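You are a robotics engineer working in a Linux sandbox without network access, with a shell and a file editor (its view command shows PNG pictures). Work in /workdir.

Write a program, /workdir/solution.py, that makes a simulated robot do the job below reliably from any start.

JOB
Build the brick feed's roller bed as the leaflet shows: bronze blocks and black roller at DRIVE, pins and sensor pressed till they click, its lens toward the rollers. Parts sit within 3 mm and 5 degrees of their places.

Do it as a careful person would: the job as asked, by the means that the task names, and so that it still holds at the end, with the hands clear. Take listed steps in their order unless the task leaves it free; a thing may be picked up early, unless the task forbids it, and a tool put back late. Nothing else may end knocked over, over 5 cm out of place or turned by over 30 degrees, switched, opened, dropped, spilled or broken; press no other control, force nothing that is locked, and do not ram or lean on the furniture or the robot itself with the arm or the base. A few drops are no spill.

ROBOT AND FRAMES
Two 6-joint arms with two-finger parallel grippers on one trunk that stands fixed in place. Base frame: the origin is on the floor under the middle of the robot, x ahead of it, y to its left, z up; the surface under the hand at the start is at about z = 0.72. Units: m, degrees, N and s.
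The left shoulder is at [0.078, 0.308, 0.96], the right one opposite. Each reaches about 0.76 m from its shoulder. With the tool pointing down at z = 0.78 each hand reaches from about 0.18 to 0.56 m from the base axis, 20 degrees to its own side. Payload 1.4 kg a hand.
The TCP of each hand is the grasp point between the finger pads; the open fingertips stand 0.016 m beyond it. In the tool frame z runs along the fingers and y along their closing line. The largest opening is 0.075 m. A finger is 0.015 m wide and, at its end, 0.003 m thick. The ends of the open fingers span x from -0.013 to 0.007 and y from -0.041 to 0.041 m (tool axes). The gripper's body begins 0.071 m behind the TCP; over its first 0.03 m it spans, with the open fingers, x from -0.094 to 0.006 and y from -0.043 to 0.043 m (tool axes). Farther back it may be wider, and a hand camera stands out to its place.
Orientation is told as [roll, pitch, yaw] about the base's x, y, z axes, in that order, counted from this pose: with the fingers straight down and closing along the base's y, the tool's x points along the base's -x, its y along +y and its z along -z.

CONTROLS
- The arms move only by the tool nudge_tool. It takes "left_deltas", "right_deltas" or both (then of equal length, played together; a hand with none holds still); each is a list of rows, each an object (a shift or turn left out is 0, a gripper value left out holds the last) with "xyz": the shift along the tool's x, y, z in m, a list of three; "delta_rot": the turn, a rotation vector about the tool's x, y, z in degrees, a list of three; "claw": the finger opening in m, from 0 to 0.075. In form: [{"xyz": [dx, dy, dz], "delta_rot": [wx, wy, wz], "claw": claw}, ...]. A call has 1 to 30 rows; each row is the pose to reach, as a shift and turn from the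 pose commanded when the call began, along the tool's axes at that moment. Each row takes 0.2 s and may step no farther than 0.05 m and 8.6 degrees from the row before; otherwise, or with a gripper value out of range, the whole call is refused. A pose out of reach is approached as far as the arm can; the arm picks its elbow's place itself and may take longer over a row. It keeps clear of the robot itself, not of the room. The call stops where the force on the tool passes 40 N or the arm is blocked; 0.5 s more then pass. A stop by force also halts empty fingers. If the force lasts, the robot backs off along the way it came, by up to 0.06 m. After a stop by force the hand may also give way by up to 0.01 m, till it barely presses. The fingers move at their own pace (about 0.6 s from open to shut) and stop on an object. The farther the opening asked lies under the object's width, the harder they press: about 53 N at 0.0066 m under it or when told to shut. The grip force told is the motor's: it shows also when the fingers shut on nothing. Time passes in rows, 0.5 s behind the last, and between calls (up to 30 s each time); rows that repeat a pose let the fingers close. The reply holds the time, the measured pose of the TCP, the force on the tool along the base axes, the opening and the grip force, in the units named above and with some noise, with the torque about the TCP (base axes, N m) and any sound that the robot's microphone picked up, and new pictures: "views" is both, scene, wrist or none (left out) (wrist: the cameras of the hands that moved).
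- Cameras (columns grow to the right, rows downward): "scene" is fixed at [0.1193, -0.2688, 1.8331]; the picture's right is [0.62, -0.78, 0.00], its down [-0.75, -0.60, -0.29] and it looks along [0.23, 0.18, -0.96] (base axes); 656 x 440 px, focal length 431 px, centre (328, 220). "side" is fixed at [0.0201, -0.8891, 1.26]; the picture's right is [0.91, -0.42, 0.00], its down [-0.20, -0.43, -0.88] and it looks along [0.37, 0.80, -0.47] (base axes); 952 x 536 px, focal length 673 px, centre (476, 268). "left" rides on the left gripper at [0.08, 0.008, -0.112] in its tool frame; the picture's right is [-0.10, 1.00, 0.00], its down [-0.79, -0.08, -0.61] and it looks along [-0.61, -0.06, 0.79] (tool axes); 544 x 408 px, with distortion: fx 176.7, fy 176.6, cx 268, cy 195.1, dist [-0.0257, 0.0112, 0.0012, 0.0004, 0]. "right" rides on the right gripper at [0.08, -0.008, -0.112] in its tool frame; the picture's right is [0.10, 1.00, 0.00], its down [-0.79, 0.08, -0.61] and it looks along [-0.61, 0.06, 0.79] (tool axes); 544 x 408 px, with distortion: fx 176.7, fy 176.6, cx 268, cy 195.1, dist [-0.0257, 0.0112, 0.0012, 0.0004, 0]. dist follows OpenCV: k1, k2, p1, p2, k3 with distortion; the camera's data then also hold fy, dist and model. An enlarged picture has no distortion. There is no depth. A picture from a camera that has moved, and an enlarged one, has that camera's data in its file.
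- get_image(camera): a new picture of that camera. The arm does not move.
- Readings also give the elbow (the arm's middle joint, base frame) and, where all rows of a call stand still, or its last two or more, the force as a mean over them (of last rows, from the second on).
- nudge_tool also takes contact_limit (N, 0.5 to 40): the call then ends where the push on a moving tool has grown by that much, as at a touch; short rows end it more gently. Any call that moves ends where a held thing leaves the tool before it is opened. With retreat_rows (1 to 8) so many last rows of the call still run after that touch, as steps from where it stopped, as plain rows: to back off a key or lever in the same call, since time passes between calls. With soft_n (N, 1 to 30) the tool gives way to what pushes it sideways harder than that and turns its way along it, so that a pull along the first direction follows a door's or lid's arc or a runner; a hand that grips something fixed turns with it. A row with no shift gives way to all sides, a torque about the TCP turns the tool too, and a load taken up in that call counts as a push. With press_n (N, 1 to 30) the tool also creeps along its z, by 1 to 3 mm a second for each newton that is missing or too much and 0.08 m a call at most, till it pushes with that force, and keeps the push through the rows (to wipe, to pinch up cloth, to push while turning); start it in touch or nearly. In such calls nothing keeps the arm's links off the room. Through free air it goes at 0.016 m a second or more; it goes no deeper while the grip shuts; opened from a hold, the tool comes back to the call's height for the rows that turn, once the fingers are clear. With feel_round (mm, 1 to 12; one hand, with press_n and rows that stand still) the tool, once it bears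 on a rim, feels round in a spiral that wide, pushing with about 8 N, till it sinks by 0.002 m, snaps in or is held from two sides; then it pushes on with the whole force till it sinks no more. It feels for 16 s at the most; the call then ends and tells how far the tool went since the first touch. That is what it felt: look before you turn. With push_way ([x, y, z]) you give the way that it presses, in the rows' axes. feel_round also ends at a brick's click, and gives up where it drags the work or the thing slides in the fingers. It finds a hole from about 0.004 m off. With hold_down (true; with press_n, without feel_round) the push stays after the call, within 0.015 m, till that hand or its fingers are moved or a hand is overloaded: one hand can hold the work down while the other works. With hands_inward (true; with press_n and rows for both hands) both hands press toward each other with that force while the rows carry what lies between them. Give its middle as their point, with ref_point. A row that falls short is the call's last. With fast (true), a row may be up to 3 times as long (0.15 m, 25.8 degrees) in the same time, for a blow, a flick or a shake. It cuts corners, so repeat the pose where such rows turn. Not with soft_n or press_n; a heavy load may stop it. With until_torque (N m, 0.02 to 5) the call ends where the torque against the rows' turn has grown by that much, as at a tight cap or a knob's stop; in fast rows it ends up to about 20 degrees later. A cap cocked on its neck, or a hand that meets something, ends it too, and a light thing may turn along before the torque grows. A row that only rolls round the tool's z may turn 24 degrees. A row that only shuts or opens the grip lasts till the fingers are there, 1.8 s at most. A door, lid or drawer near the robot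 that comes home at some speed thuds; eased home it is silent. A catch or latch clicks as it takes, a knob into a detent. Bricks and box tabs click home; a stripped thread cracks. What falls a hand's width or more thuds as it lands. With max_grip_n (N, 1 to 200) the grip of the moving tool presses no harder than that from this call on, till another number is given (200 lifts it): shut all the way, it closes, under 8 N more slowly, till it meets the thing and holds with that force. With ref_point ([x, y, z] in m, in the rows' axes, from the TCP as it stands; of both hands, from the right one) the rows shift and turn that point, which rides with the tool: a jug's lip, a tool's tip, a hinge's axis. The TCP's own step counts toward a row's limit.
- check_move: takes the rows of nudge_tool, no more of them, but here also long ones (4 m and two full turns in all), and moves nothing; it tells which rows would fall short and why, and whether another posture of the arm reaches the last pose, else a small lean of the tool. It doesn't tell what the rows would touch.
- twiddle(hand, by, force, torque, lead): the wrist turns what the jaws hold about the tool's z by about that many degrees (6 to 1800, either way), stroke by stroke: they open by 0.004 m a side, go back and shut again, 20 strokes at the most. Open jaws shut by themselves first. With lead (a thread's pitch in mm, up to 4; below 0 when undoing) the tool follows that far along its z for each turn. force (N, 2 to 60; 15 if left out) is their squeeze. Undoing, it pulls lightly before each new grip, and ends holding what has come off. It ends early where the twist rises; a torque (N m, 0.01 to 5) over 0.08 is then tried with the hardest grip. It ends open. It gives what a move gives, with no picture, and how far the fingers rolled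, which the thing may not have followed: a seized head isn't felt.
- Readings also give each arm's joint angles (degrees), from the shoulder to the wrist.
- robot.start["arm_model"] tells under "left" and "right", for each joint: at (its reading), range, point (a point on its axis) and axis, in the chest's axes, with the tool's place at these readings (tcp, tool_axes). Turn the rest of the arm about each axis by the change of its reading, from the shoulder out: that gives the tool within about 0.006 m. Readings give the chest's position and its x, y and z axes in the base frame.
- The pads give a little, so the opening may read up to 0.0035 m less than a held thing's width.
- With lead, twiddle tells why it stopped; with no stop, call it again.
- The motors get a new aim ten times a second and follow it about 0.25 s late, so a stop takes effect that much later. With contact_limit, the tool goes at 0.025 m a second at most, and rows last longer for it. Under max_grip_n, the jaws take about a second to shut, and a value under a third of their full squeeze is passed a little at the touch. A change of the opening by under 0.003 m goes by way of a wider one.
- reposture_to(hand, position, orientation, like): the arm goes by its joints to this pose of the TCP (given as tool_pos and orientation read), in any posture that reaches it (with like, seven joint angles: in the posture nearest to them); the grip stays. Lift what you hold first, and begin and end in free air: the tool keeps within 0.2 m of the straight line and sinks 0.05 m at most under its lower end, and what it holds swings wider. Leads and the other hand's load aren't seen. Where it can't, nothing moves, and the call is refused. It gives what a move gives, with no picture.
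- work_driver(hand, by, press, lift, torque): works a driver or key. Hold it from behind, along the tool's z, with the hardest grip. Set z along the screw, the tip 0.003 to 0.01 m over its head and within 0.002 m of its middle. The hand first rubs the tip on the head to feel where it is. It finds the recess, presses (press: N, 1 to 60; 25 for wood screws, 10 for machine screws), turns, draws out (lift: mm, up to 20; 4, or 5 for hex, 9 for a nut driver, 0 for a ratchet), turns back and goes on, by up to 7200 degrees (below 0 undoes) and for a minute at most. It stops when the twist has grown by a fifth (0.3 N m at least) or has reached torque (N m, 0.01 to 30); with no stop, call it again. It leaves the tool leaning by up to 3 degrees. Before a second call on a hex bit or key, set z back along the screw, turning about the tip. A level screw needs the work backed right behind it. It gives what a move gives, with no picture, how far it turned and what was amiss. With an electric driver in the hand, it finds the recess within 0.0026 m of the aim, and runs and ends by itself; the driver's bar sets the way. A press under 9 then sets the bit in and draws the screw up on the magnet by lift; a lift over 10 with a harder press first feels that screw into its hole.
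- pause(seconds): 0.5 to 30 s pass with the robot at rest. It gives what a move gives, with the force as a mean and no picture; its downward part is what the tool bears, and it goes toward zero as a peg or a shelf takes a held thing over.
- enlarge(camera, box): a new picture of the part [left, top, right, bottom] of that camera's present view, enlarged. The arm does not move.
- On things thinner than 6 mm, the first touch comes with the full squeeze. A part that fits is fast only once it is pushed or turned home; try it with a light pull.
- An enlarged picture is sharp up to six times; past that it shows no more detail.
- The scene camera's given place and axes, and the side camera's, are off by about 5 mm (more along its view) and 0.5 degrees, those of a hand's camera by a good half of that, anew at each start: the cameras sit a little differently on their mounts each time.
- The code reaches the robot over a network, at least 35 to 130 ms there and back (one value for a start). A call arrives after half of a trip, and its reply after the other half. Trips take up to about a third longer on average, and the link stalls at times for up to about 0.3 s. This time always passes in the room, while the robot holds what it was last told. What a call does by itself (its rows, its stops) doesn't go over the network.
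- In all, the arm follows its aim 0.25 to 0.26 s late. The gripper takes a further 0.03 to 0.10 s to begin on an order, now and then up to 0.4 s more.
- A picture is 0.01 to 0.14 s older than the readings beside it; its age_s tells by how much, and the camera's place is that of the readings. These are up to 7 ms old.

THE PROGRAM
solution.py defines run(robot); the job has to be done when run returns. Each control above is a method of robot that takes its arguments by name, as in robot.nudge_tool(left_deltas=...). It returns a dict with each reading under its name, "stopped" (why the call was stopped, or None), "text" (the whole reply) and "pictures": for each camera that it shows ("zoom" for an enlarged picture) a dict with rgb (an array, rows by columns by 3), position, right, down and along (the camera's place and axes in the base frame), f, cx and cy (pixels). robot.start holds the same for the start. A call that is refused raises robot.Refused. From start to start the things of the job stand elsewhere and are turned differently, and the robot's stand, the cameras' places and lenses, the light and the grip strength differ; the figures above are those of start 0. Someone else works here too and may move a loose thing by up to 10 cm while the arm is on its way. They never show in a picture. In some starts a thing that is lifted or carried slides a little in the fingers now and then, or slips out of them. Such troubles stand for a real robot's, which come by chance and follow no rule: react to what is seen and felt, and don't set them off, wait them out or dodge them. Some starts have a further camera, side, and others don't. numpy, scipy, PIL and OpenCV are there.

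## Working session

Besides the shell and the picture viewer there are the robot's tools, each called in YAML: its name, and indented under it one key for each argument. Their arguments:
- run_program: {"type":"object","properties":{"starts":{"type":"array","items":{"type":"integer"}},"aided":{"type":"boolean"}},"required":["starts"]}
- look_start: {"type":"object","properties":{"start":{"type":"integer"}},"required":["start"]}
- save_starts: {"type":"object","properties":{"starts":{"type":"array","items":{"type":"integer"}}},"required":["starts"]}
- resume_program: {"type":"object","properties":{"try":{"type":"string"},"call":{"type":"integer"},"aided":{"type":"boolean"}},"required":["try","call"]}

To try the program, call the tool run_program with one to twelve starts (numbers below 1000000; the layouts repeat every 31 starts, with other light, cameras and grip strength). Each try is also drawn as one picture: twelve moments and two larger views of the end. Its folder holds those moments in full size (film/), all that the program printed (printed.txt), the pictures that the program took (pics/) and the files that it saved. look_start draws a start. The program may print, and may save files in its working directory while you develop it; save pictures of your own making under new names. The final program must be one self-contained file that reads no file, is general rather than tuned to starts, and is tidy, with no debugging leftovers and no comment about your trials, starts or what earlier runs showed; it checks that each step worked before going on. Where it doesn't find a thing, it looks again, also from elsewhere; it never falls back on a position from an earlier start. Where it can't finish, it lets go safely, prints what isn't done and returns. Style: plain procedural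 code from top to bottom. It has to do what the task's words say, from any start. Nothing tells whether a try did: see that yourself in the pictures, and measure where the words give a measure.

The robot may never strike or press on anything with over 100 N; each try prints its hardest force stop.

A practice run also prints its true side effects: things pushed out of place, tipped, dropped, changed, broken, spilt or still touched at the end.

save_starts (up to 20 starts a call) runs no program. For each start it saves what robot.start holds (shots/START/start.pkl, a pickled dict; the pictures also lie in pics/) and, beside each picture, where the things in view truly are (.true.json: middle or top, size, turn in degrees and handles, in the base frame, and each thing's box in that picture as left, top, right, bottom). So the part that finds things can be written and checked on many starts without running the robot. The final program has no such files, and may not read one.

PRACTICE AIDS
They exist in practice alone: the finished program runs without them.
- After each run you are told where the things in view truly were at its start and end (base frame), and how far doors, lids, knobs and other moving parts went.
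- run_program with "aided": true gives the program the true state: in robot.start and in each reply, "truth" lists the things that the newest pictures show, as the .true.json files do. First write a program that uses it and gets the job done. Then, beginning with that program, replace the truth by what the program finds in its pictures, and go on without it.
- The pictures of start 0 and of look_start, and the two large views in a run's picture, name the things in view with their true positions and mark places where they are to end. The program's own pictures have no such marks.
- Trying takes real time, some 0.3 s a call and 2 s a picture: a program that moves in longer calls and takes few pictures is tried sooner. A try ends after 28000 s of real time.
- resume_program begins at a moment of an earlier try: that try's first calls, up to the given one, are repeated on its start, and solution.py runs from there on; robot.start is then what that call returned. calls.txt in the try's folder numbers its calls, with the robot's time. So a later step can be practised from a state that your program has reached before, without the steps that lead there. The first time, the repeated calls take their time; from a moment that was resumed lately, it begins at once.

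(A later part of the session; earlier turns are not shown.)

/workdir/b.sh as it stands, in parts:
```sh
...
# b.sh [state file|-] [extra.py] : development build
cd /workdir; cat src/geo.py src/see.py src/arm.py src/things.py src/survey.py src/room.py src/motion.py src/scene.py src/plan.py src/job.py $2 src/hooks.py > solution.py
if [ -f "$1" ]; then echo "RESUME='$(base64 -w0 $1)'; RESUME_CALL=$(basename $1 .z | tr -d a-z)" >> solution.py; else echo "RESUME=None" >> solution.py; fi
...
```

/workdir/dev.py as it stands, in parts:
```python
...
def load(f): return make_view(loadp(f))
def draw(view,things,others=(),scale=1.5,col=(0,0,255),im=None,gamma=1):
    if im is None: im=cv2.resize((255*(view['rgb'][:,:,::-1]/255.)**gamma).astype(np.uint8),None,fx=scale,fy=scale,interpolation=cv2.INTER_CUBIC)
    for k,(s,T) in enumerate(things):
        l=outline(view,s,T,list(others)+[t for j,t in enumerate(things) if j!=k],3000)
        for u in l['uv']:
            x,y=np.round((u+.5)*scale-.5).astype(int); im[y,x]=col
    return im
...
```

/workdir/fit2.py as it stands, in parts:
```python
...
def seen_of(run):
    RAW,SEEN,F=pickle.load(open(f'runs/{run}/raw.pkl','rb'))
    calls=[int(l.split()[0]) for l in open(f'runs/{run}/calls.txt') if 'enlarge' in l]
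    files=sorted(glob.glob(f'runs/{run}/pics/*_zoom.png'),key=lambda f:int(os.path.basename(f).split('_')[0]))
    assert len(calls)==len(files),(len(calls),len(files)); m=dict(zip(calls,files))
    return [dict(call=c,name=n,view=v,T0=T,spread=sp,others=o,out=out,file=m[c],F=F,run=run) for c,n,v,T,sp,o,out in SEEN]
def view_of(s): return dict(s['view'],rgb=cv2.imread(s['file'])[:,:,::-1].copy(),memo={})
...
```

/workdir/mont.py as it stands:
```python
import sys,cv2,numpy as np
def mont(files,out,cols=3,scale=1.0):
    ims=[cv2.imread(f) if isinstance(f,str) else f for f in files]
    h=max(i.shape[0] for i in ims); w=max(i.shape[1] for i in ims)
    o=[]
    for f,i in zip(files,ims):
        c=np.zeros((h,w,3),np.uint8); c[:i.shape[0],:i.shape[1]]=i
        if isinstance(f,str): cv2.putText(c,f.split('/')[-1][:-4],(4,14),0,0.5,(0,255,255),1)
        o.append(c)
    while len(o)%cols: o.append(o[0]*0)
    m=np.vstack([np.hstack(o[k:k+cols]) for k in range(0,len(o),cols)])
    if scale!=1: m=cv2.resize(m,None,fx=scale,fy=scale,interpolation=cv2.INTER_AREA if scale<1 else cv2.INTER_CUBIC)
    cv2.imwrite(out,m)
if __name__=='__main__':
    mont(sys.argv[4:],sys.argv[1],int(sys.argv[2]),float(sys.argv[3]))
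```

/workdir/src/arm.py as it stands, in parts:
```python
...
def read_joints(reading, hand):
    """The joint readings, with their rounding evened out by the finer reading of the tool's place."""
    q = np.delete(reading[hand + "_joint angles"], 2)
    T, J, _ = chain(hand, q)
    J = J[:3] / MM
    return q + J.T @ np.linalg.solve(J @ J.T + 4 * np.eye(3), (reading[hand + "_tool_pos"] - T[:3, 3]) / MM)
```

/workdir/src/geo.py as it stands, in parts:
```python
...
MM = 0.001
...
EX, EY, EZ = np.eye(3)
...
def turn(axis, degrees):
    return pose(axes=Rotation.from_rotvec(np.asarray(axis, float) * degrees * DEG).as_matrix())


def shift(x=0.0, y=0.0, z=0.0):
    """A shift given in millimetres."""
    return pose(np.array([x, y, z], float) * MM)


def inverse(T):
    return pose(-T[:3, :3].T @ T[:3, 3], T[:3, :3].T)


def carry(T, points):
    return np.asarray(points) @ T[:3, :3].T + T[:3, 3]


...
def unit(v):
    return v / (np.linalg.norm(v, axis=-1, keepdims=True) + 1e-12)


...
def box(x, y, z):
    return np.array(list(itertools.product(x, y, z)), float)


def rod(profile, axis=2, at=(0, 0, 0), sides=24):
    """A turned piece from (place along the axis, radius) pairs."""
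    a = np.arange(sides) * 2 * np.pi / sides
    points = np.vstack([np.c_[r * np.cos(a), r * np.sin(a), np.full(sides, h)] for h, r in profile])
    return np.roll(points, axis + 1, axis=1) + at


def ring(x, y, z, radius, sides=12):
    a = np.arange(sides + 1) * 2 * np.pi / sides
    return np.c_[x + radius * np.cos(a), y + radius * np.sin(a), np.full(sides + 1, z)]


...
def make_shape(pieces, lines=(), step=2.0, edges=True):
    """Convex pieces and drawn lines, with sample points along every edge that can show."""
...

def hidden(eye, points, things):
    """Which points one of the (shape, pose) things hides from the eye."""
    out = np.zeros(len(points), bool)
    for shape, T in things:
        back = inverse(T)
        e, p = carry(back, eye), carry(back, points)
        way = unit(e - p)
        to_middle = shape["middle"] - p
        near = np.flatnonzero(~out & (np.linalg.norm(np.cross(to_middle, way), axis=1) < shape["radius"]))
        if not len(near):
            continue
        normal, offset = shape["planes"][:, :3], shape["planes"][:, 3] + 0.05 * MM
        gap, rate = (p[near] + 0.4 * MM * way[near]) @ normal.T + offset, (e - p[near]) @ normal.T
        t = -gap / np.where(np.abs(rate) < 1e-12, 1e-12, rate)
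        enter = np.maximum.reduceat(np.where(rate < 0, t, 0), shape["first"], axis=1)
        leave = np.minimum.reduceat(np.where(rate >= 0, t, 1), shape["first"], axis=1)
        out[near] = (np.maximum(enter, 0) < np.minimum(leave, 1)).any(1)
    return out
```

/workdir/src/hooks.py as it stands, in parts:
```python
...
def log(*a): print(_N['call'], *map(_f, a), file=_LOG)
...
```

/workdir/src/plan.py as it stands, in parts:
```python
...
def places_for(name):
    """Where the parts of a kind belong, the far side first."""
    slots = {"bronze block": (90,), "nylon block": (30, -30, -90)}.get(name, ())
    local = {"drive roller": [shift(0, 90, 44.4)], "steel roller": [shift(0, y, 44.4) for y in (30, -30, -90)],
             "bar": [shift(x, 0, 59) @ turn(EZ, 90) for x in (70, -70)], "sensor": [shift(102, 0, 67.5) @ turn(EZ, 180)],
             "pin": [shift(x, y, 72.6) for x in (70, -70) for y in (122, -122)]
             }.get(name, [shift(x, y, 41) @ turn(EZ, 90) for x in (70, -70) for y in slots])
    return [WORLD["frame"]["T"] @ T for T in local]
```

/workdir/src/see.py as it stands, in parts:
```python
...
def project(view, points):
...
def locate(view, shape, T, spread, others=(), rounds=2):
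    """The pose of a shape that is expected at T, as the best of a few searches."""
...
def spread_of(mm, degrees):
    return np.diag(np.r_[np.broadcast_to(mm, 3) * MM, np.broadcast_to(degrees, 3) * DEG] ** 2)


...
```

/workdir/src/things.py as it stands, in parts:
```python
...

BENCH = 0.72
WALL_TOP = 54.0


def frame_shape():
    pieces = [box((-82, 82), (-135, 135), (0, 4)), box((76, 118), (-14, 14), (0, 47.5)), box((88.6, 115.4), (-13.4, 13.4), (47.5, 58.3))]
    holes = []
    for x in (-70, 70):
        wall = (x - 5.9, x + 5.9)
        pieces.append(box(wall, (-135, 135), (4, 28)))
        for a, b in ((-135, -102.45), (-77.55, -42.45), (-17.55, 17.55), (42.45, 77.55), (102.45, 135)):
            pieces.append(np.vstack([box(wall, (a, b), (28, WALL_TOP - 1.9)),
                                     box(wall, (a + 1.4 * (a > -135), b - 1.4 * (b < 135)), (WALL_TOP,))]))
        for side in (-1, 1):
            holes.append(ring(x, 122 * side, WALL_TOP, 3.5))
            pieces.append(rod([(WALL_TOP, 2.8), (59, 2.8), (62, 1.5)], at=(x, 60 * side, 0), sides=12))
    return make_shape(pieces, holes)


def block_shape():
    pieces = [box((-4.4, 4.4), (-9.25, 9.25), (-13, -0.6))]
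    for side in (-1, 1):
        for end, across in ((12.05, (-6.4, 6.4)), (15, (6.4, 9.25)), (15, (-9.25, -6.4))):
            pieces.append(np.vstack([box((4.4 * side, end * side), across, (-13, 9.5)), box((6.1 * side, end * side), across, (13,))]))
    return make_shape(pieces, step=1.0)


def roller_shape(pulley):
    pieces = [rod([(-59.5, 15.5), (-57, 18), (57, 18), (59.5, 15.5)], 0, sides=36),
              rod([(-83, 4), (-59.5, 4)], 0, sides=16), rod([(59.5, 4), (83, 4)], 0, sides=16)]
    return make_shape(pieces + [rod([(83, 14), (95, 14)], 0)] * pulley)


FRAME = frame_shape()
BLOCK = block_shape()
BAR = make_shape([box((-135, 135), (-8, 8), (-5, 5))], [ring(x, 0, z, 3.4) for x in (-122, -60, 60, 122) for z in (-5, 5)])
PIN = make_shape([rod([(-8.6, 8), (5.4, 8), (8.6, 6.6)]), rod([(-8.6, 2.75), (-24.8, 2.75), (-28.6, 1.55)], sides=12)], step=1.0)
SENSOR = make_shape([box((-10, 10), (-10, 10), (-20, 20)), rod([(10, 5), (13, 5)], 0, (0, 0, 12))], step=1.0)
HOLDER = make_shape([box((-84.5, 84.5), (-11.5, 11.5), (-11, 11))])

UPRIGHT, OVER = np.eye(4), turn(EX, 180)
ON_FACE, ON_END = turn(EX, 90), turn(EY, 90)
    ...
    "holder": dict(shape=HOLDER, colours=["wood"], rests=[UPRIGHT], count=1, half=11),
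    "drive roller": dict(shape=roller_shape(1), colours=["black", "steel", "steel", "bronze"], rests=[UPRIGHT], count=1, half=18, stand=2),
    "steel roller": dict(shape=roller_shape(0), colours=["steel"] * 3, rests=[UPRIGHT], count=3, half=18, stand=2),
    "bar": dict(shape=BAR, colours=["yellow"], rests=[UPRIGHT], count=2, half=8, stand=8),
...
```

View /workdir/pics/a.png

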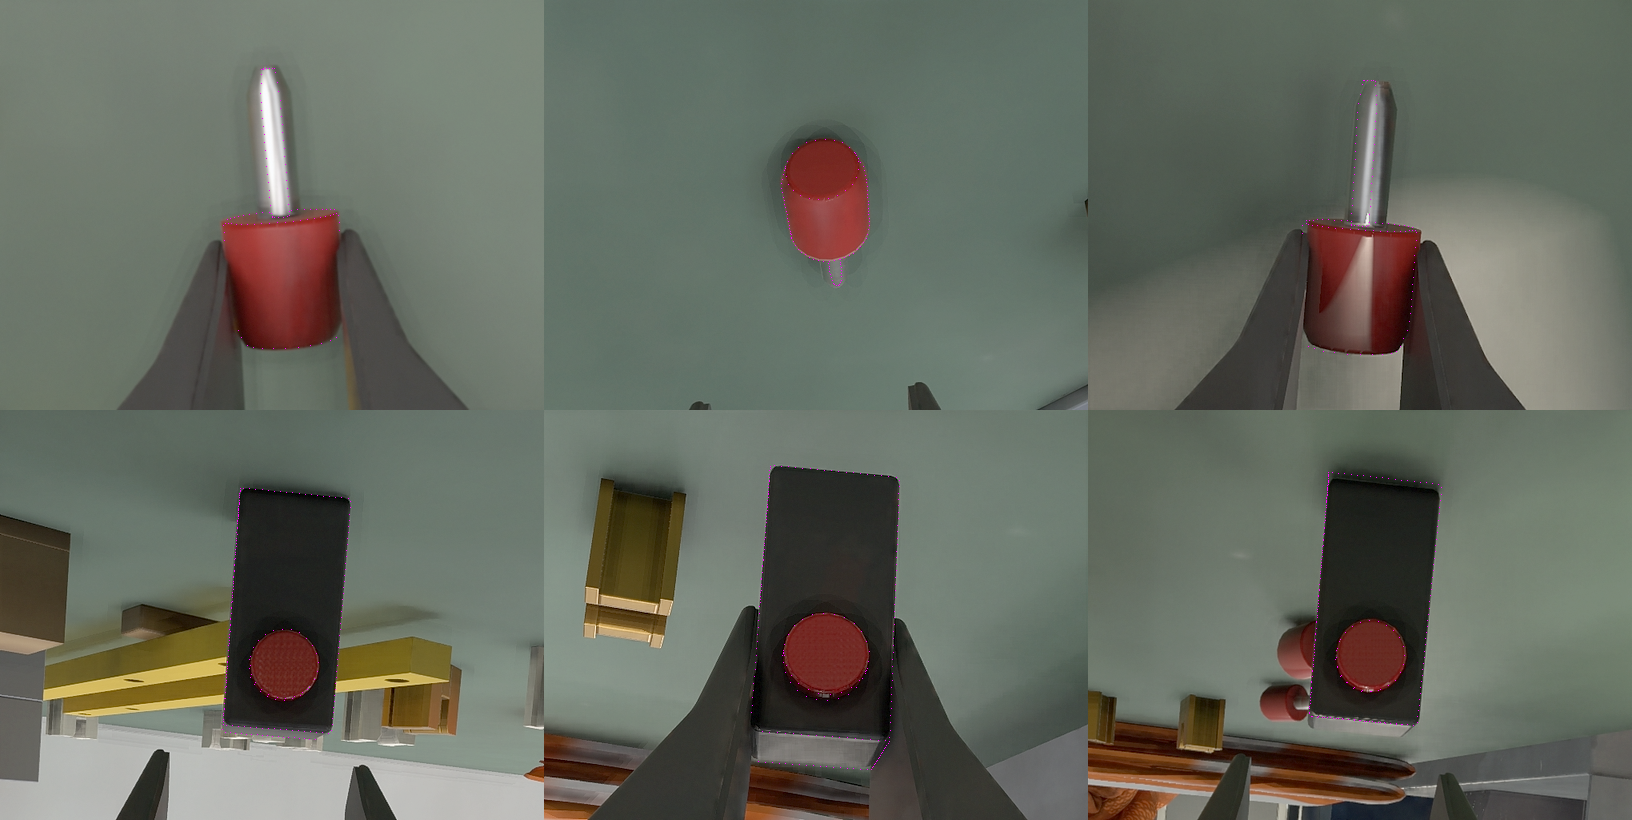

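View /workdir/pics/b.png

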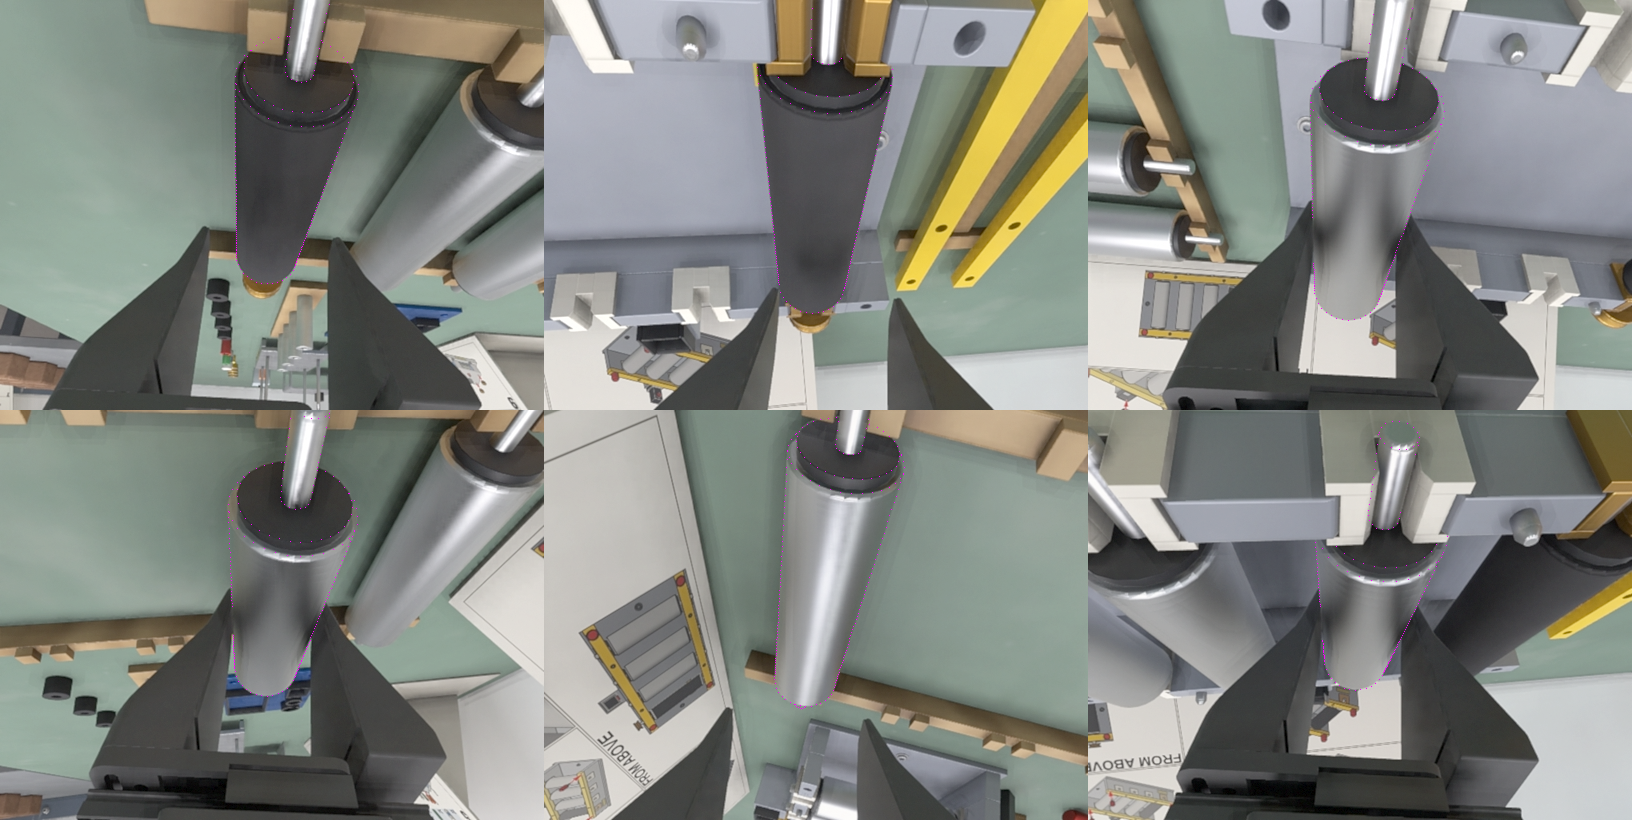

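```bash
cd /workdir; python - <<'EOF'
s=open('src/things.py').read()
a=s.index('BENCH = 0.72'); b=s.index('UPRIGHT, OVER')
s=s[:a]+'''BENCH = 0.72
WALL_TOP = 56.0


def frame_shape():
    pieces = [box((-81.6, 81.6), (-134.5, 134.5), (0, 6.2)), box((86, 118), (-15.8, 15.8), (0, 49.9)), box((89, 115.3), (-13.45, 13.45), (49.9, 59.8))]
    holes = []
    for x in (-70, 70):
        wall = (x - 5.95, x + 5.95)
        pieces.append(box(wall, (-134.5, 134.5), (6.2, 29.9)))
        for a, b in ((-134.5, -102.3), (-77.7, -42.3), (-17.7, 17.7), (42.3, 77.7), (102.3, 134.5)):
            pieces.append(np.vstack([box(wall, (a, b), (29.9, WALL_TOP - 1.95)),
                                     box(wall, (a + 1.35 * (a > -134), b - 1.35 * (b < 134)), (WALL_TOP,))]))
        for side in (-1, 1):
            holes.append(ring(x, 121.9 * side, WALL_TOP, 3.5))
            pieces.append(rod([(WALL_TOP, 2.95), (61, 2.95), (63.3, 1.3)], at=(x, 60 * side, 0), sides=12))
    return make_shape(pieces, holes)


def block_shape():
    pieces = [box((-4.28, 4.28), (-9.17, 9.17), (-12.75, -0.35))]
    for side in (-1, 1):
        for end, across in ((12, (-6.42, 6.42)), (15, (6.42, 9.17)), (15, (-9.17, -6.42))):
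            pieces.append(np.vstack([box((4.28 * side, end * side), across, (-12.75, 9.75)), box((6.15 * side, end * side), across, (12.75,))]))
    return make_shape(pieces, step=1.0)


def roller_shape(pulley):
    pieces = [rod([(-56, 17.2), (-55, 18), (55, 18), (56, 17.2)], 0, sides=36)]
    for side in (-1, 1):
        pieces += [rod([(56 * side, 16), (59.5 * side, 16)], 0), rod([(59.5 * side, 4), (82.5 * side, 4)], 0, sides=16)]
    return make_shape(pieces + [rod([(83, 14), (95, 14)], 0)] * pulley)


FRAME = frame_shape()
BLOCK = block_shape()
BAR = make_shape([box((-134.8, 134.8), (-7.95, 7.95), (-4.8, 4.8))], [ring(x, 0, z, 3.4) for x in (-121.9, -60, 60, 121.9) for z in (-4.8, 4.8)])
PIN = make_shape([rod([(-8.5, 8), (5.2, 8), (8.6, 6.75)]), rod([(-8.5, 2.9), (-24.4, 2.9), (-28.2, 1.55)], sides=12)], step=1.0)
SENSOR = make_shape([box((-9.4, 9.4), (-9.5, 9.5), (-19.85, 19.85)), rod([(9.4, 5.8), (12.3, 5.8)], 0, (0, 0, 9.2))], step=1.0)
HOLDER = make_shape([box((-84.5, 84.5), (-11.5, 11.5), (-11, 11))])

'''+s[b:]
s=s.replace('colours=["black", "steel", "steel", "bronze"]','colours=["black", "black", "steel", "black", "steel", "bronze"]').replace('colours=["steel"] * 3','colours=["steel"] * 5')
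open('src/things.py','w').write(s)
s=open('src/geo.py').read()
s=s.replace('''def hidden(eye''','''def joined(things, origin):
    """One shape, told at the pose origin, from several (shape, pose) things."""
    placed = [(shape, inverse(origin) @ T) for shape, T in things]
    whole = make_shape([carry(T, piece) / MM for shape, T in placed for piece in shape["pieces"]], edges=False)
    whole.update({key: np.vstack([shape[key] @ T[:3, :3].T for shape, T in placed]) for key in ("tangent", "n1", "n2")})
    return dict(whole, points=np.vstack([carry(T, shape["points"]) for shape, T in placed]), rounded=np.hstack([shape["rounded"] for shape, _ in placed]))


def hidden(eye''')
open('src/geo.py','w').write(s)
s=open('src/plan.py').read()
s=s.replace('44.4','47').replace('shift(x, 0, 59)','shift(x, 0, 61)').replace('67.5','70').replace('72.6','74.5').replace('shift(x, y, 41)','shift(x, y, 43)')
open('src/plan.py','w').write(s)
EOF
cat > f4.py <<'EOF'
exec(open('fit2.py').read())
import re
def refit(x,shape,T,spread,others):
    v=view_of(x); R,c,sh=locate(v,shape,T,spread,others,2); return inverse(x['others'][-1][1])@R,sh,v
res=[]
for s in (0,4,8,11,13,16,5,7,9,2):
    SS=seen_of(f'013_start{s}'); L=[l for l in open(f'runs/013_start{s}/log.txt')]
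    for l in L:
        if ' in at ' not in l: continue
        c=int(l.split()[0]); a=[x for x in SS if x['call']==c]; name=a[1]['name']
        if name not in sys.argv[1:]: continue
        shape={'pin':PIN,'sensor':SENSOR,'block':BLOCK}[name]; F=a[0]['F']
        close=[x for x in SS if x['call']<c and x['name']==name and not any(y['call']==x['call'] and y['name']=='frame' for y in SS)][-1]
        grip,sh,v=refit(close,shape,close['out'][0],spread_of(2,2),close['others'])
        asm=[(FRAME,F)]+([(BAR,F@shift(x,0,61)@turn(EZ,90)) for x in (70,-70)] if name=='pin' else [])
        oth=[o for o in a[0]['others'] if name!='pin' or not 0.13<o[0]['radius']<0.14]
        fr,sh2,v2=refit(a[0],joined(asm,F),a[0]['out'][0]@shift(z=-2),spread_of(2,1),oth)
        g2,sh3,_=refit(a[1],shape,a[1]['others'][-1][1]@grip,spread_of(2,2),a[1]['others'])
        out=[]
        for g in (grip,g2):
            P=inverse(fr)@g; p=carry(P,{'pin':(0,0,-0.022),'sensor':(0,0,-0.015),'block':(0,0,-0.010)}[name])/MM
            tg={'pin':(70*np.sign(p[0]),122*np.sign(p[1])),'sensor':(102.15,0),'block':(70*np.sign(p[0]),min((90,30,-30,-90),key=lambda y:abs(y-p[1])))}[name]
            eye=carry(inverse(fr)@inverse(a[0]['others'][-1][1]),v2['T'][:3,3])/MM; d=unit(p-eye); e=p[:2]-tg; h=unit(d[:2])
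            out+= [e@h,h[0]*e[1]-h[1]*e[0],P[2,3]/MM]
        print(s,c,name,'%.2f %.2f'%(sh,sh2),'elev %d'%np.degrees(np.arcsin(-d[2])),np.round(out,1))
EOF
export OMP_NUM_THREADS=1; time python f4.py pin sensor block
```

```text
0 135 pin 0.93 0.94 elev -2 [ 2.3  0.2 81.   5.5 -0.  82.2]
0 197 pin 0.78 0.93 elev -2 [ 3.1  0.1 80.8  6.2 -0.  82.1]
0 240 pin 0.83 0.93 elev -2 [ 1.8  0.2 80.4  5.3  0.1 82.2]
4 49 sensor 0.83 0.86 elev 19 [-3.1 -0.4 71.  -2.4 -0.5 72.6]
4 98 sensor 0.94 0.96 elev 9 [-3.8  0.3 72.5 -4.5  0.  72.5]
4 146 sensor 0.83 0.89 elev 5 [-4.4 -0.2 71.9 -5.4 -0.7 72.2]
4 273 pin 0.96 0.97 elev 68 [ 1.8 -1.6 82.3  2.9 -0.1 80.6]
8 65 sensor 0.91 0.89 elev 26 [-5.7  0.5 73.5 -7.  -0.3 73.9]
8 113 sensor 0.88 0.91 elev 26 [-6.  -0.2 73.7 -7.2 -0.2 74. ]
8 160 sensor 0.90 0.91 elev 26 [-5.8 -0.7 74.5 -6.9 -0.6 74.9]
8 275 pin 0.93 0.93 elev 0 [-0.6  0.2 81.1  2.5  0.1 81.9]
8 358 pin 0.94 0.95 elev -1 [ 3.2  0.3 81.1  4.   0.1 81.5]
11 78 sensor 0.93 0.90 elev 18 [-5.  -0.3 72.1 -7.8 -0.3 73. ]
11 131 sensor 0.91 0.89 elev 9 [-6.2 -0.7 71.9 -4.8 -0.5 72.4]
11 182 sensor 0.94 0.93 elev 9 [-6.3  0.  71.7 -6.6 -0.2 71.2]
13 48 sensor 0.91 0.82 elev 32 [-4.2 -0.  74.5 -6.5 -0.4 74.3]
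13 103 sensor 0.86 0.82 elev 31 [-4.5 -0.3 74.4 -8.3 -0.4 75.6]
13 160 sensor 0.91 0.85 elev 32 [-3.7  0.4 73.2 -5.  -0.9 73.5]
13 269 pin 0.91 0.84 elev 65 [ 1.1  0.8 79.7  3.3  0.3 80.3]
16 87 sensor 0.77 0.76 elev 20 [ -4.9  -0.3  78.9 -11.6  -1.5  79.5]
16 134 sensor 0.82 0.75 elev 31 [-3.8 -1.1 74.1 -7.1 -0.4 74.6]
16 182 sensor 0.78 0.72 elev 35 [-3.6 -0.2 73.9 -6.8 -0.6 75. ]
5 49 block 0.84 0.92 elev 48 [ 0.2 -0.3 58.6  0.7 -0.4 58.2]
5 73 block 0.84 0.90 elev 15 [ 1.2 -0.8 60.5  0.5 -0.4 60.5]
5 139 block 0.89 0.92 elev 15 [-0.4 -0.9 60.5 -0.2 -0.4 60.3]
5 177 block 0.94 0.86 elev 13 [ 0.2  0.6 60.   0.2  0.5 59.6]
5 361 block 0.95 0.82 elev 2 [ 0.   0.1 60.5  0.4 -0.2 60.7]
7 47 block 0.90 0.95 elev 53 [-0.4  0.7 58.7  0.   0.6 58.4]
7 72 block 0.85 0.87 elev 73 [ 0.7 -0.4 57.3  0.1 -0.1 56.8]
7 97 block 0.83 0.91 elev 59 [-0.7 -0.9 61.6 -0.8 -0.4 62.1]
7 122 block 0.87 0.90 elev 48 [ 0.8  0.3 57.3  0.   0.5 58.2]
7 146 block 0.89 0.99 elev 39 [ 0.  -0.4 61.3 -0.5 -0.2 60.9]
7 187 block 0.91 0.94 elev 11 [-0.1 -0.5 60.9 -0.2 -0.4 61.1]
7 361 block 0.85 0.85 elev 56 [-1.   0.3 58.4 -0.6  0.3 59.1]
7 417 block 0.93 0.98 elev 34 [ 0.1  0.1 58.9  0.4 -0.3 58.8]
9 47 block 0.88 0.95 elev 59 [ 0.7  1.  60.   1.1  0.3 58.7]
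9 71 block 0.93 0.92 elev 29 [ 0.7 -0.3 59.4  0.9 -0.4 59.3]
9 99 block 0.87 0.95 elev 53 [ 1.4  0.4 60.8  1.4  0.1 60.5]
9 124 block 0.83 0.97 elev 40 [-1.6  1.3 59.8 -1.3  0.2 59.8]
9 149 block 0.86 0.88 elev 31 [ 1.3  0.2 59.9  0.6  0.  60. ]
9 173 block 0.90 0.95 elev 20 [-0.1  0.3 59.6 -0.3  0.3 60.2]
9 199 block 0.90 0.91 elev 9 [ 0.4  0.1 60.4  0.6  0.3 60.6]
9 226 block 0.87 0.89 elev 11 [ 0.7 -0.  62.6  0.6  0.1 62.7]
2 50 block 0.88 0.90 elev 38 [-0.8  0.1 59.6  0.1  0.3 59.2]
2 76 block 0.93 0.86 elev 12 [ 0.5  0.4 58.1  0.6  0.1 58.6]
2 99 block 0.84 0.90 elev 31 [ 0.6  0.2 59.7 -0.2  0.2 59.8]
2 139 block 0.90 0.94 elev 8 [ 1.2  1.9 67.8  0.7  1.3 65.5]
real	0m48.566s
user	0m46.760s
sys	0m1.860s
```

```bash
cd /workdir; cat > f5.py <<'EOF'
exec(open('fit2.py').read())
def pin(P):
    g=type('G',(),P); return [rod([(-8.5,g.r0),(g.z0,g.r),(g.z1,g.r),(g.z2,g.r2)],sides=24),rod([(-8.5,g.s),(g.t1,g.s),(g.t2,g.s2)],sides=12)],[]
SS=sum([seen_of(f'013_start{s}') for s in (0,4,8,13,16)],[])
a=[x for x in SS if x['name']=='pin' and x['out'][2]>0.6 and x['view']['f'][0]>850 and np.linalg.norm(x['others'][-1][1][:3,3]-x['out'][0][:3,3])<0.02]; print(len(a))
ims=[]
for x in a[::3][:8]:
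    v=view_of(x); T,c,sh=locate(v,PIN,x['out'][0],spread_of(2,2),x['others'],2)
    im=draw(v,[(PIN,T)],x['others'],2,(0,255,0),gamma=.7); u=(project(v,carry(T,PIN['middle']))*2).astype(int)
    ims.append(cv2.getRectSubPix(im,(400,640),(float(u[0]),float(u[1]))))
mont(ims,'pics/a.png',4)
EOF
export OMP_NUM_THREADS=1; python f5.py
```

```text
15
```

View /workdir/pics/a.png

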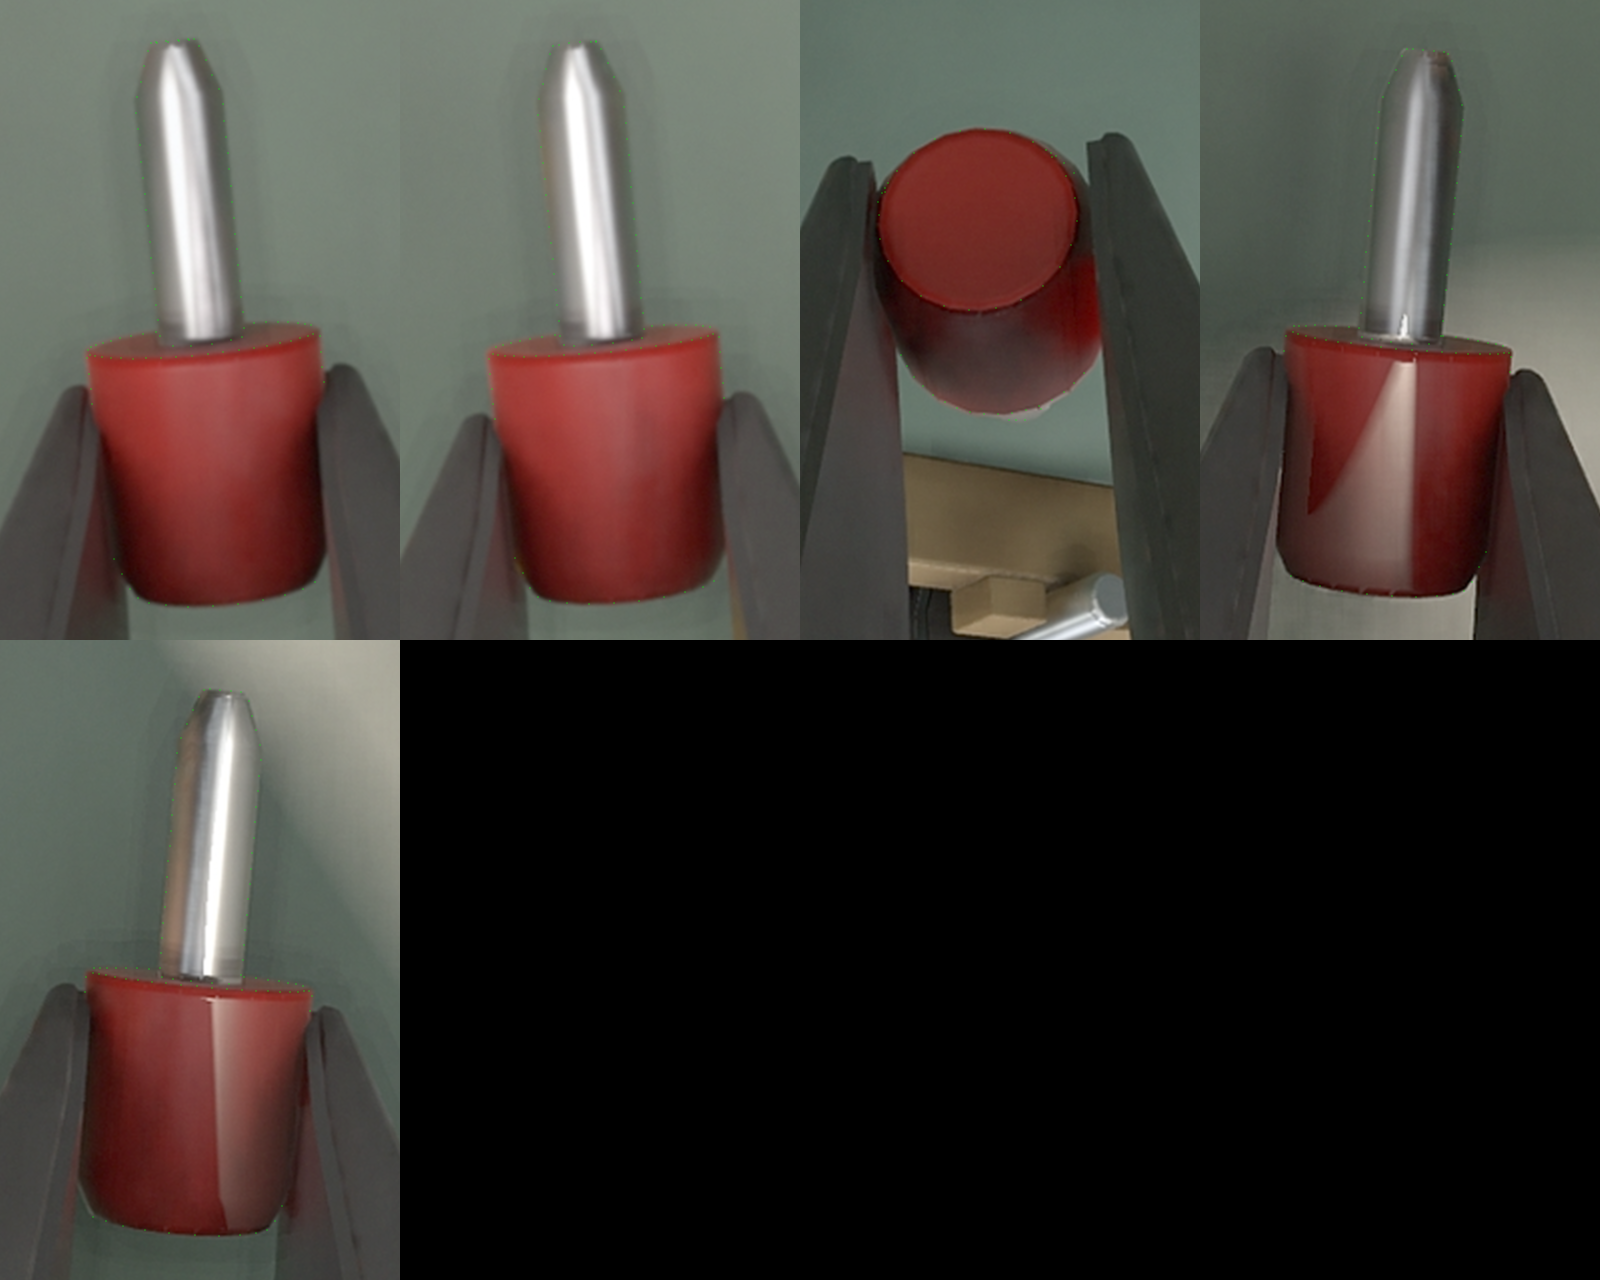

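```bash
cd /workdir; python - <<'EOF'
import re
s=open('src/things.py').read()
s=re.sub(r'PIN = .*','PIN = make_shape([rod([(-8.3, 7.85), (5.1, 7.85), (8.3, 6.65)]), rod([(-8.3, 2.85), (-24.2, 2.85), (-28, 1.5)], sides=12)], step=1.0)',s,1)
s=re.sub(r'SENSOR = .*','SENSOR = make_shape([box((-9.75, 9.75), (-9.85, 9.85), (-20.6, 20.6)), rod([(9.75, 6), (12.75, 6)], 0, (0, 0, 9.5))], step=1.0)',s,1)
open('src/things.py','w').write(s)
EOF
export OMP_NUM_THREADS=1; python f4.py pin sensor | cut -c1-80; f(){ grep -v "  see" runs/013_start$1/log.txt | awk -v a=$2 -v b=$3 '$1>=a && $1<=b' | sed 's/stops so far[^|]*|//; s/  */ /g' | cut -c1-190; }; f 7 476 492;  f 5 365 380; f 2 132 143; f 11 245 256; grep -A12 Traceback runs/013_start13/log.txt | tail -3; tail -8 runs/013_start13/log.txt
```

```text
0 135 pin 0.86 0.94 elev -2 [ 0.1  0.2 80.5  2.1 -0.  81.5]
0 197 pin 0.77 0.93 elev -2 [-0.   0.1 80.2  3.6 -0.1 82. ]
0 240 pin 0.80 0.93 elev -1 [-0.9  0.2 79.9  1.7  0.1 81.5]
4 49 sensor 0.90 0.86 elev 19 [-0.1 -0.3 71.6 -0.1 -0.4 71.5]
4 98 sensor 0.93 0.96 elev 9 [ 1.6  0.4 72.2  1.5  0.3 72.3]
4 146 sensor 0.84 0.89 elev 5 [-1.6 -0.1 71.4 -0.3 -0.7 72. ]
4 273 pin 0.93 0.97 elev 68 [ 0.6 -1.7 84.9  1.3  0.  84. ]
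8 65 sensor 0.91 0.89 elev 26 [-0.7  0.5 71.6  0.  -0.5 71.5]
8 113 sensor 0.91 0.91 elev 26 [-1.  -0.2 71.8  0.  -0.5 71.6]
8 160 sensor 0.90 0.91 elev 26 [-1.2 -0.6 72.7 -0.7 -0.7 72.7]
8 275 pin 0.89 0.93 elev 0 [-3.7  0.2 80.6 -1.2  0.1 81.3]
8 358 pin 0.87 0.95 elev -1 [-0.4  0.3 80.5  0.2  0.1 80.9]
11 78 sensor 0.90 0.90 elev 17 [ 0.  -0.3 70.9 -0.9  0.1 72. ]
11 131 sensor 0.94 0.89 elev 9 [-0.8 -0.7 71.5  0.6 -0.4 72. ]
11 182 sensor 0.96 0.93 elev 9 [-1.4 -0.2 71.4 -1.1 -0.2 70.9]
13 48 sensor 0.95 0.82 elev 32 [ 0.3 -0.  72.1 -0.2  0.2 71.4]
13 103 sensor 0.94 0.82 elev 31 [ 0.1 -0.3 72.2  0.5  0.1 72.1]
13 160 sensor 0.94 0.85 elev 32 [ 0.8  0.4 70.8  0.5  0.  70.9]
13 269 pin 0.87 0.84 elev 65 [-0.3  0.8 82.3  1.7  0.4 82.8]
16 87 sensor 0.78 0.76 elev 20 [ 0.2 -0.3 77.6 -3.2 -1.2 77.8]
16 134 sensor 0.86 0.75 elev 31 [ 0.9 -1.2 71.8 -0.1 -0.8 71.6]
16 182 sensor 0.86 0.72 elev 35 [ 0.8 -0.4 71.3 -2.3 -0.7 72.3]
477 PUT right 0.00 [ 0. -90. 44.4 0. 15.7 179.3] q [ 0.2 53.4 73.7 43.3 90.2 -1. ]
484 hover [ 0.3 -0.2 19.9] F [-1.7 -0.7 1.2] turn [-0.1 -0.3 0. ]
485 down [ 0.5 0. 17.9] F [-0.8 -0.7 2.6]
486 push 8 [-0. -0. -1.] -> [-0.7 0.8 12.8] F [-2. -1. 5.3]
487 push 12.50 [ 1. -1. -0.3] -> [ 0. -2.2 13.4] F [-2.2 0.4 2.8]
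488 push 8 [ 0.3 -0.3 -1. ] -> [-0. 0.5 12.6] F [0.4 0.3 6.2]
489 push 12.50 [ 0.1 -2.1 -0.3] -> [-0.1 -3. 13.2] F [-2.5 1. 3.1]
490 push 8 [ 0. -0.4 -1. ] -> [-0.4 -0.2 12.7] F [-2.8 -0.2 5.2]
491 push 12.50 [ 2.4 1.5 -0.3] -> [ 1.3 2.6 13.6] F [-5.4 -1.8 0.4]
492 push 8 [ 0.3 0.2 -1. ] -> [ 0.4 1.4 12.7] F [ 0.7 -1. 6.5]
365 seat [-0.5 0.3 0.2 0.2 -0.4 -0.2]
365 checkpoint
365 PLAN nylon block 1.06 0 [710.9 218.7 733.1]
379 > nudge_tool l {} F [0.7 1.1 0. ] w 35.40 g 0.00 STOP stopped in row 2 (left hand): the force on the tool passed its limit at 40 N (the readings are from after the stop); the commanded p
379 MISHAP stopped in row 2 (left hand): the force on the tool passed its limit at 40 N (the readings are from after the stop); the commanded pose is now the measured one
380 > nudge_tool l {'max_grip_n': 200} F [2.1 1.3 3.8] w 40.10 g 0.00 stops so far: 1, the hardest at 40 N
134 hover [ 3.1 -0.5 33.1] F [ 1.2 -1.3 0.7] turn [-0.1 0.1 -0. ]
135 down [ 1.8 -0.1 24.5] F [-1. 0.1 1.5]
136 push 24.50 [-0.7 0. -0.3] -> [-2.6 -1.3 21.8] F [ 2.8 -0.9 0.2]
137 push 20 [-0.4 0. -1. ] -> [-1.5 0.8 20.5] F [-1.9 0.7 1.1]
138 push 15.91 [-0. -0. -1.] -> [-1.4 0.4 20.2] F [ 0. -0.1 2.5]
139 in at [-0.2 1. 21.5] turn [-0.2 0.3 0.1]
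141 > nudge_tool l {'max_grip_n': 200} F [-0.6 0. -0.8] w 26.60 g 0.00 
143 seat [ 1.3 0.4 15.6 -0.8 8.4 1.8]
143 MISHAP a nylon block is not seated
245 seat [ 0.4 -0.9 0.8 -0.1 0.3 -0.2]
245 checkpoint
245 PLAN bar 2.87 1 [545. 100.5 731.9]
252 grasp miss [-0.3 -0.4 0.1 0.2 0. -0. ]
253 > nudge_tool l {'max_grip_n': 50} F [-1.9 0. 1.6] w 15.20 g 46.30 stops so far: 3
255 direct inf roundabout inf
255 MISHAP a bar does not go in
256 > nudge_tool l {'contact_limit': 30} F [-0.1 0.1 -1.7] w 15.20 g 45.80 stops so far: 3
  File "solution.py", line 1510, in free_hand
    raise Mishap(f"nowhere to put a {name} down")
<run_path>.Mishap: nowhere to put a pin down
  File "solution.py", line 1517, in recover
    free_hand(robot, hand)
    ~~~~~~~~~^^^^^^^^^^^^^
  File "solution.py", line 1510, in free_hand
    raise Mishap(f"nowhere to put a {name} down")
<run_path>.Mishap: nowhere to put a pin down

277 end 1003.27<stdin>:3: DeprecationWarning: 'count' is passed as positional argument
<stdin>:4: DeprecationWarning: 'count' is passed as positional argument
```

```bash
cd /workdir; export OMP_NUM_THREADS=1; cat > x4.py <<'EOF'
exec(open('dev.py').read())
R=pickle.load(open('runs/013_start5/raw.pkl','rb'))[0]
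for c,name,k,r,A in R:
    if 372<=c<=380:
        print(c,name,len(k.get('left_deltas',[])),'aim',A['left'][0],'q',read_joints(r,'left'),'p',np.array(r['left_tool_pos'])*1000,'F',r['left_force'])
        if c==379: print([(np.round(np.array(x['xyz'])*1000,1),np.round(x['delta_rot'],1)) for x in k['left_deltas']])
EOF
python x4.py; grep "  see" runs/013_start5/log.txt | awk '$1>365 && $1<380'; python mont.py pics/a.png 3 1 runs/013_start5/o037*block.jpg runs/013_start7/o0483*frame.jpg runs/013_start7/o0493*roller.jpg runs/013_start2/o0143*block.jpg runs/013_start2/o0171*block.jpg
```

```text
372 nudge_tool 8 aim [ -1.64  89.86  14.    37.27  51.8  -37.47] q [ -1.59  87.89  14.98  35.27  51.91 -36.91] p [719.5 236.5 785.4] F [0.0, -0.3, -0.6]
373 nudge_tool 2 aim [ -1.64  89.59  14.    37.33  52.11 -36.7 ] q [ -1.58  87.47  17.37  36.07  51.8  -37.  ] p [710.1 235.9 773.2] F [-1.6, 0.3, 0.3]
374 nudge_tool 2 aim [ -1.65  89.98  14.    37.98  52.36 -37.18] q [ -1.72  85.49  22.8   32.82  52.3  -37.1 ] p [708.7 238.8 766.2] F [-1.4, -0.5, -0.2]
375 nudge_tool 3 aim [ -1.66  90.59  14.    38.22  52.54 -37.17] q [ -1.71  85.71  25.8   33.3   51.51 -37.3 ] p [694.  236.3 745.1] F [-22.5, -0.6, 8.2]
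376 nudge_tool 8 aim [ -1.5   92.18  14.    40.1   52.   -37.04] q [ -2.01  89.88  18.78  36.59  50.6  -36.7 ] p [693.9 237.  738.8] F [-13.0, 2.8, 13.2]
377 nudge_tool 4 aim [ -1.46  95.99  14.    39.42  52.72 -36.88] q [ -2.07  90.29  17.71  36.93  50.38 -36.79] p [695.1 237.1 740.6] F [-10.2, 3.2, 14.2]
378 nudge_tool 5 aim [ -1.02  95.44  14.    37.74  53.45 -37.25] q [ -2.11  86.11  25.12  32.12  50.   -37.  ] p [698.4 236.8 748.9] F [-28.6, 3.2, 19.4]
379 nudge_tool 4 aim [ -0.53  95.84  14.    36.34  54.3  -37.52] q [ -2.6   87.92  24.29  33.57  48.21 -36.91] p [689.  237.4 734.4] F [0.7, 1.1, 0.0]
[(array([13.3, -5.7,  6.8]), array([ 0.7,  1.3, -0.9])), (array([ 26.6, -11.6,  13.2]), array([ 1.4,  2.6, -1.8])), (array([ 40. , -17.8,  19.4]), array([ 2.1,  4. , -2.6])), (array([ 40. , -17.8,  19.4]), array([ 2.1,  4. , -2.6]))]
380 nudge_tool 2 aim [ -2.6   87.92  24.29  33.57  48.21 -36.91] q [ -2.56  86.87  23.9   33.72  48.3  -36.7 ] p [693.9 237.3 747.6] F [2.1, 1.3, 3.8]
368   see block 0.91 [ 4.4  2.5 -4.4  0.   0.4  0.1]
370   see block 0.78 [ 2.1 -0.5 -1.5  0.2  0.3 -0.1][ WARN:0@0.008] global loadsave.cpp:275 findDecoder imread_('runs/013_start7/o0483*frame.jpg'): can't open/read file: check file path/integrity
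Traceback (most recent call last):
  File "/workdir/mont.py", line 15, in <module>
    mont(sys.argv[4:],sys.argv[1],int(sys.argv[2]),float(sys.argv[3]))
    ~~~~^^^^^^^^^^^^^^^^^^^^^^^^^^^^^^^^^^^^^^^^^^^^^^^^^^^^^^^^^^^^^^
  File "/workdir/mont.py", line 4, in mont
    h=max(i.shape[0] for i in ims); w=max(i.shape[1] for i in ims)
  File "/workdir/mont.py", line 4, in <genexpr>
    h=max(i.shape[0] for i in ims); w=max(i.shape[1] for i in ims)
          ^^^^^^^
AttributeError: 'NoneType' object has no attribute 'shape'
```

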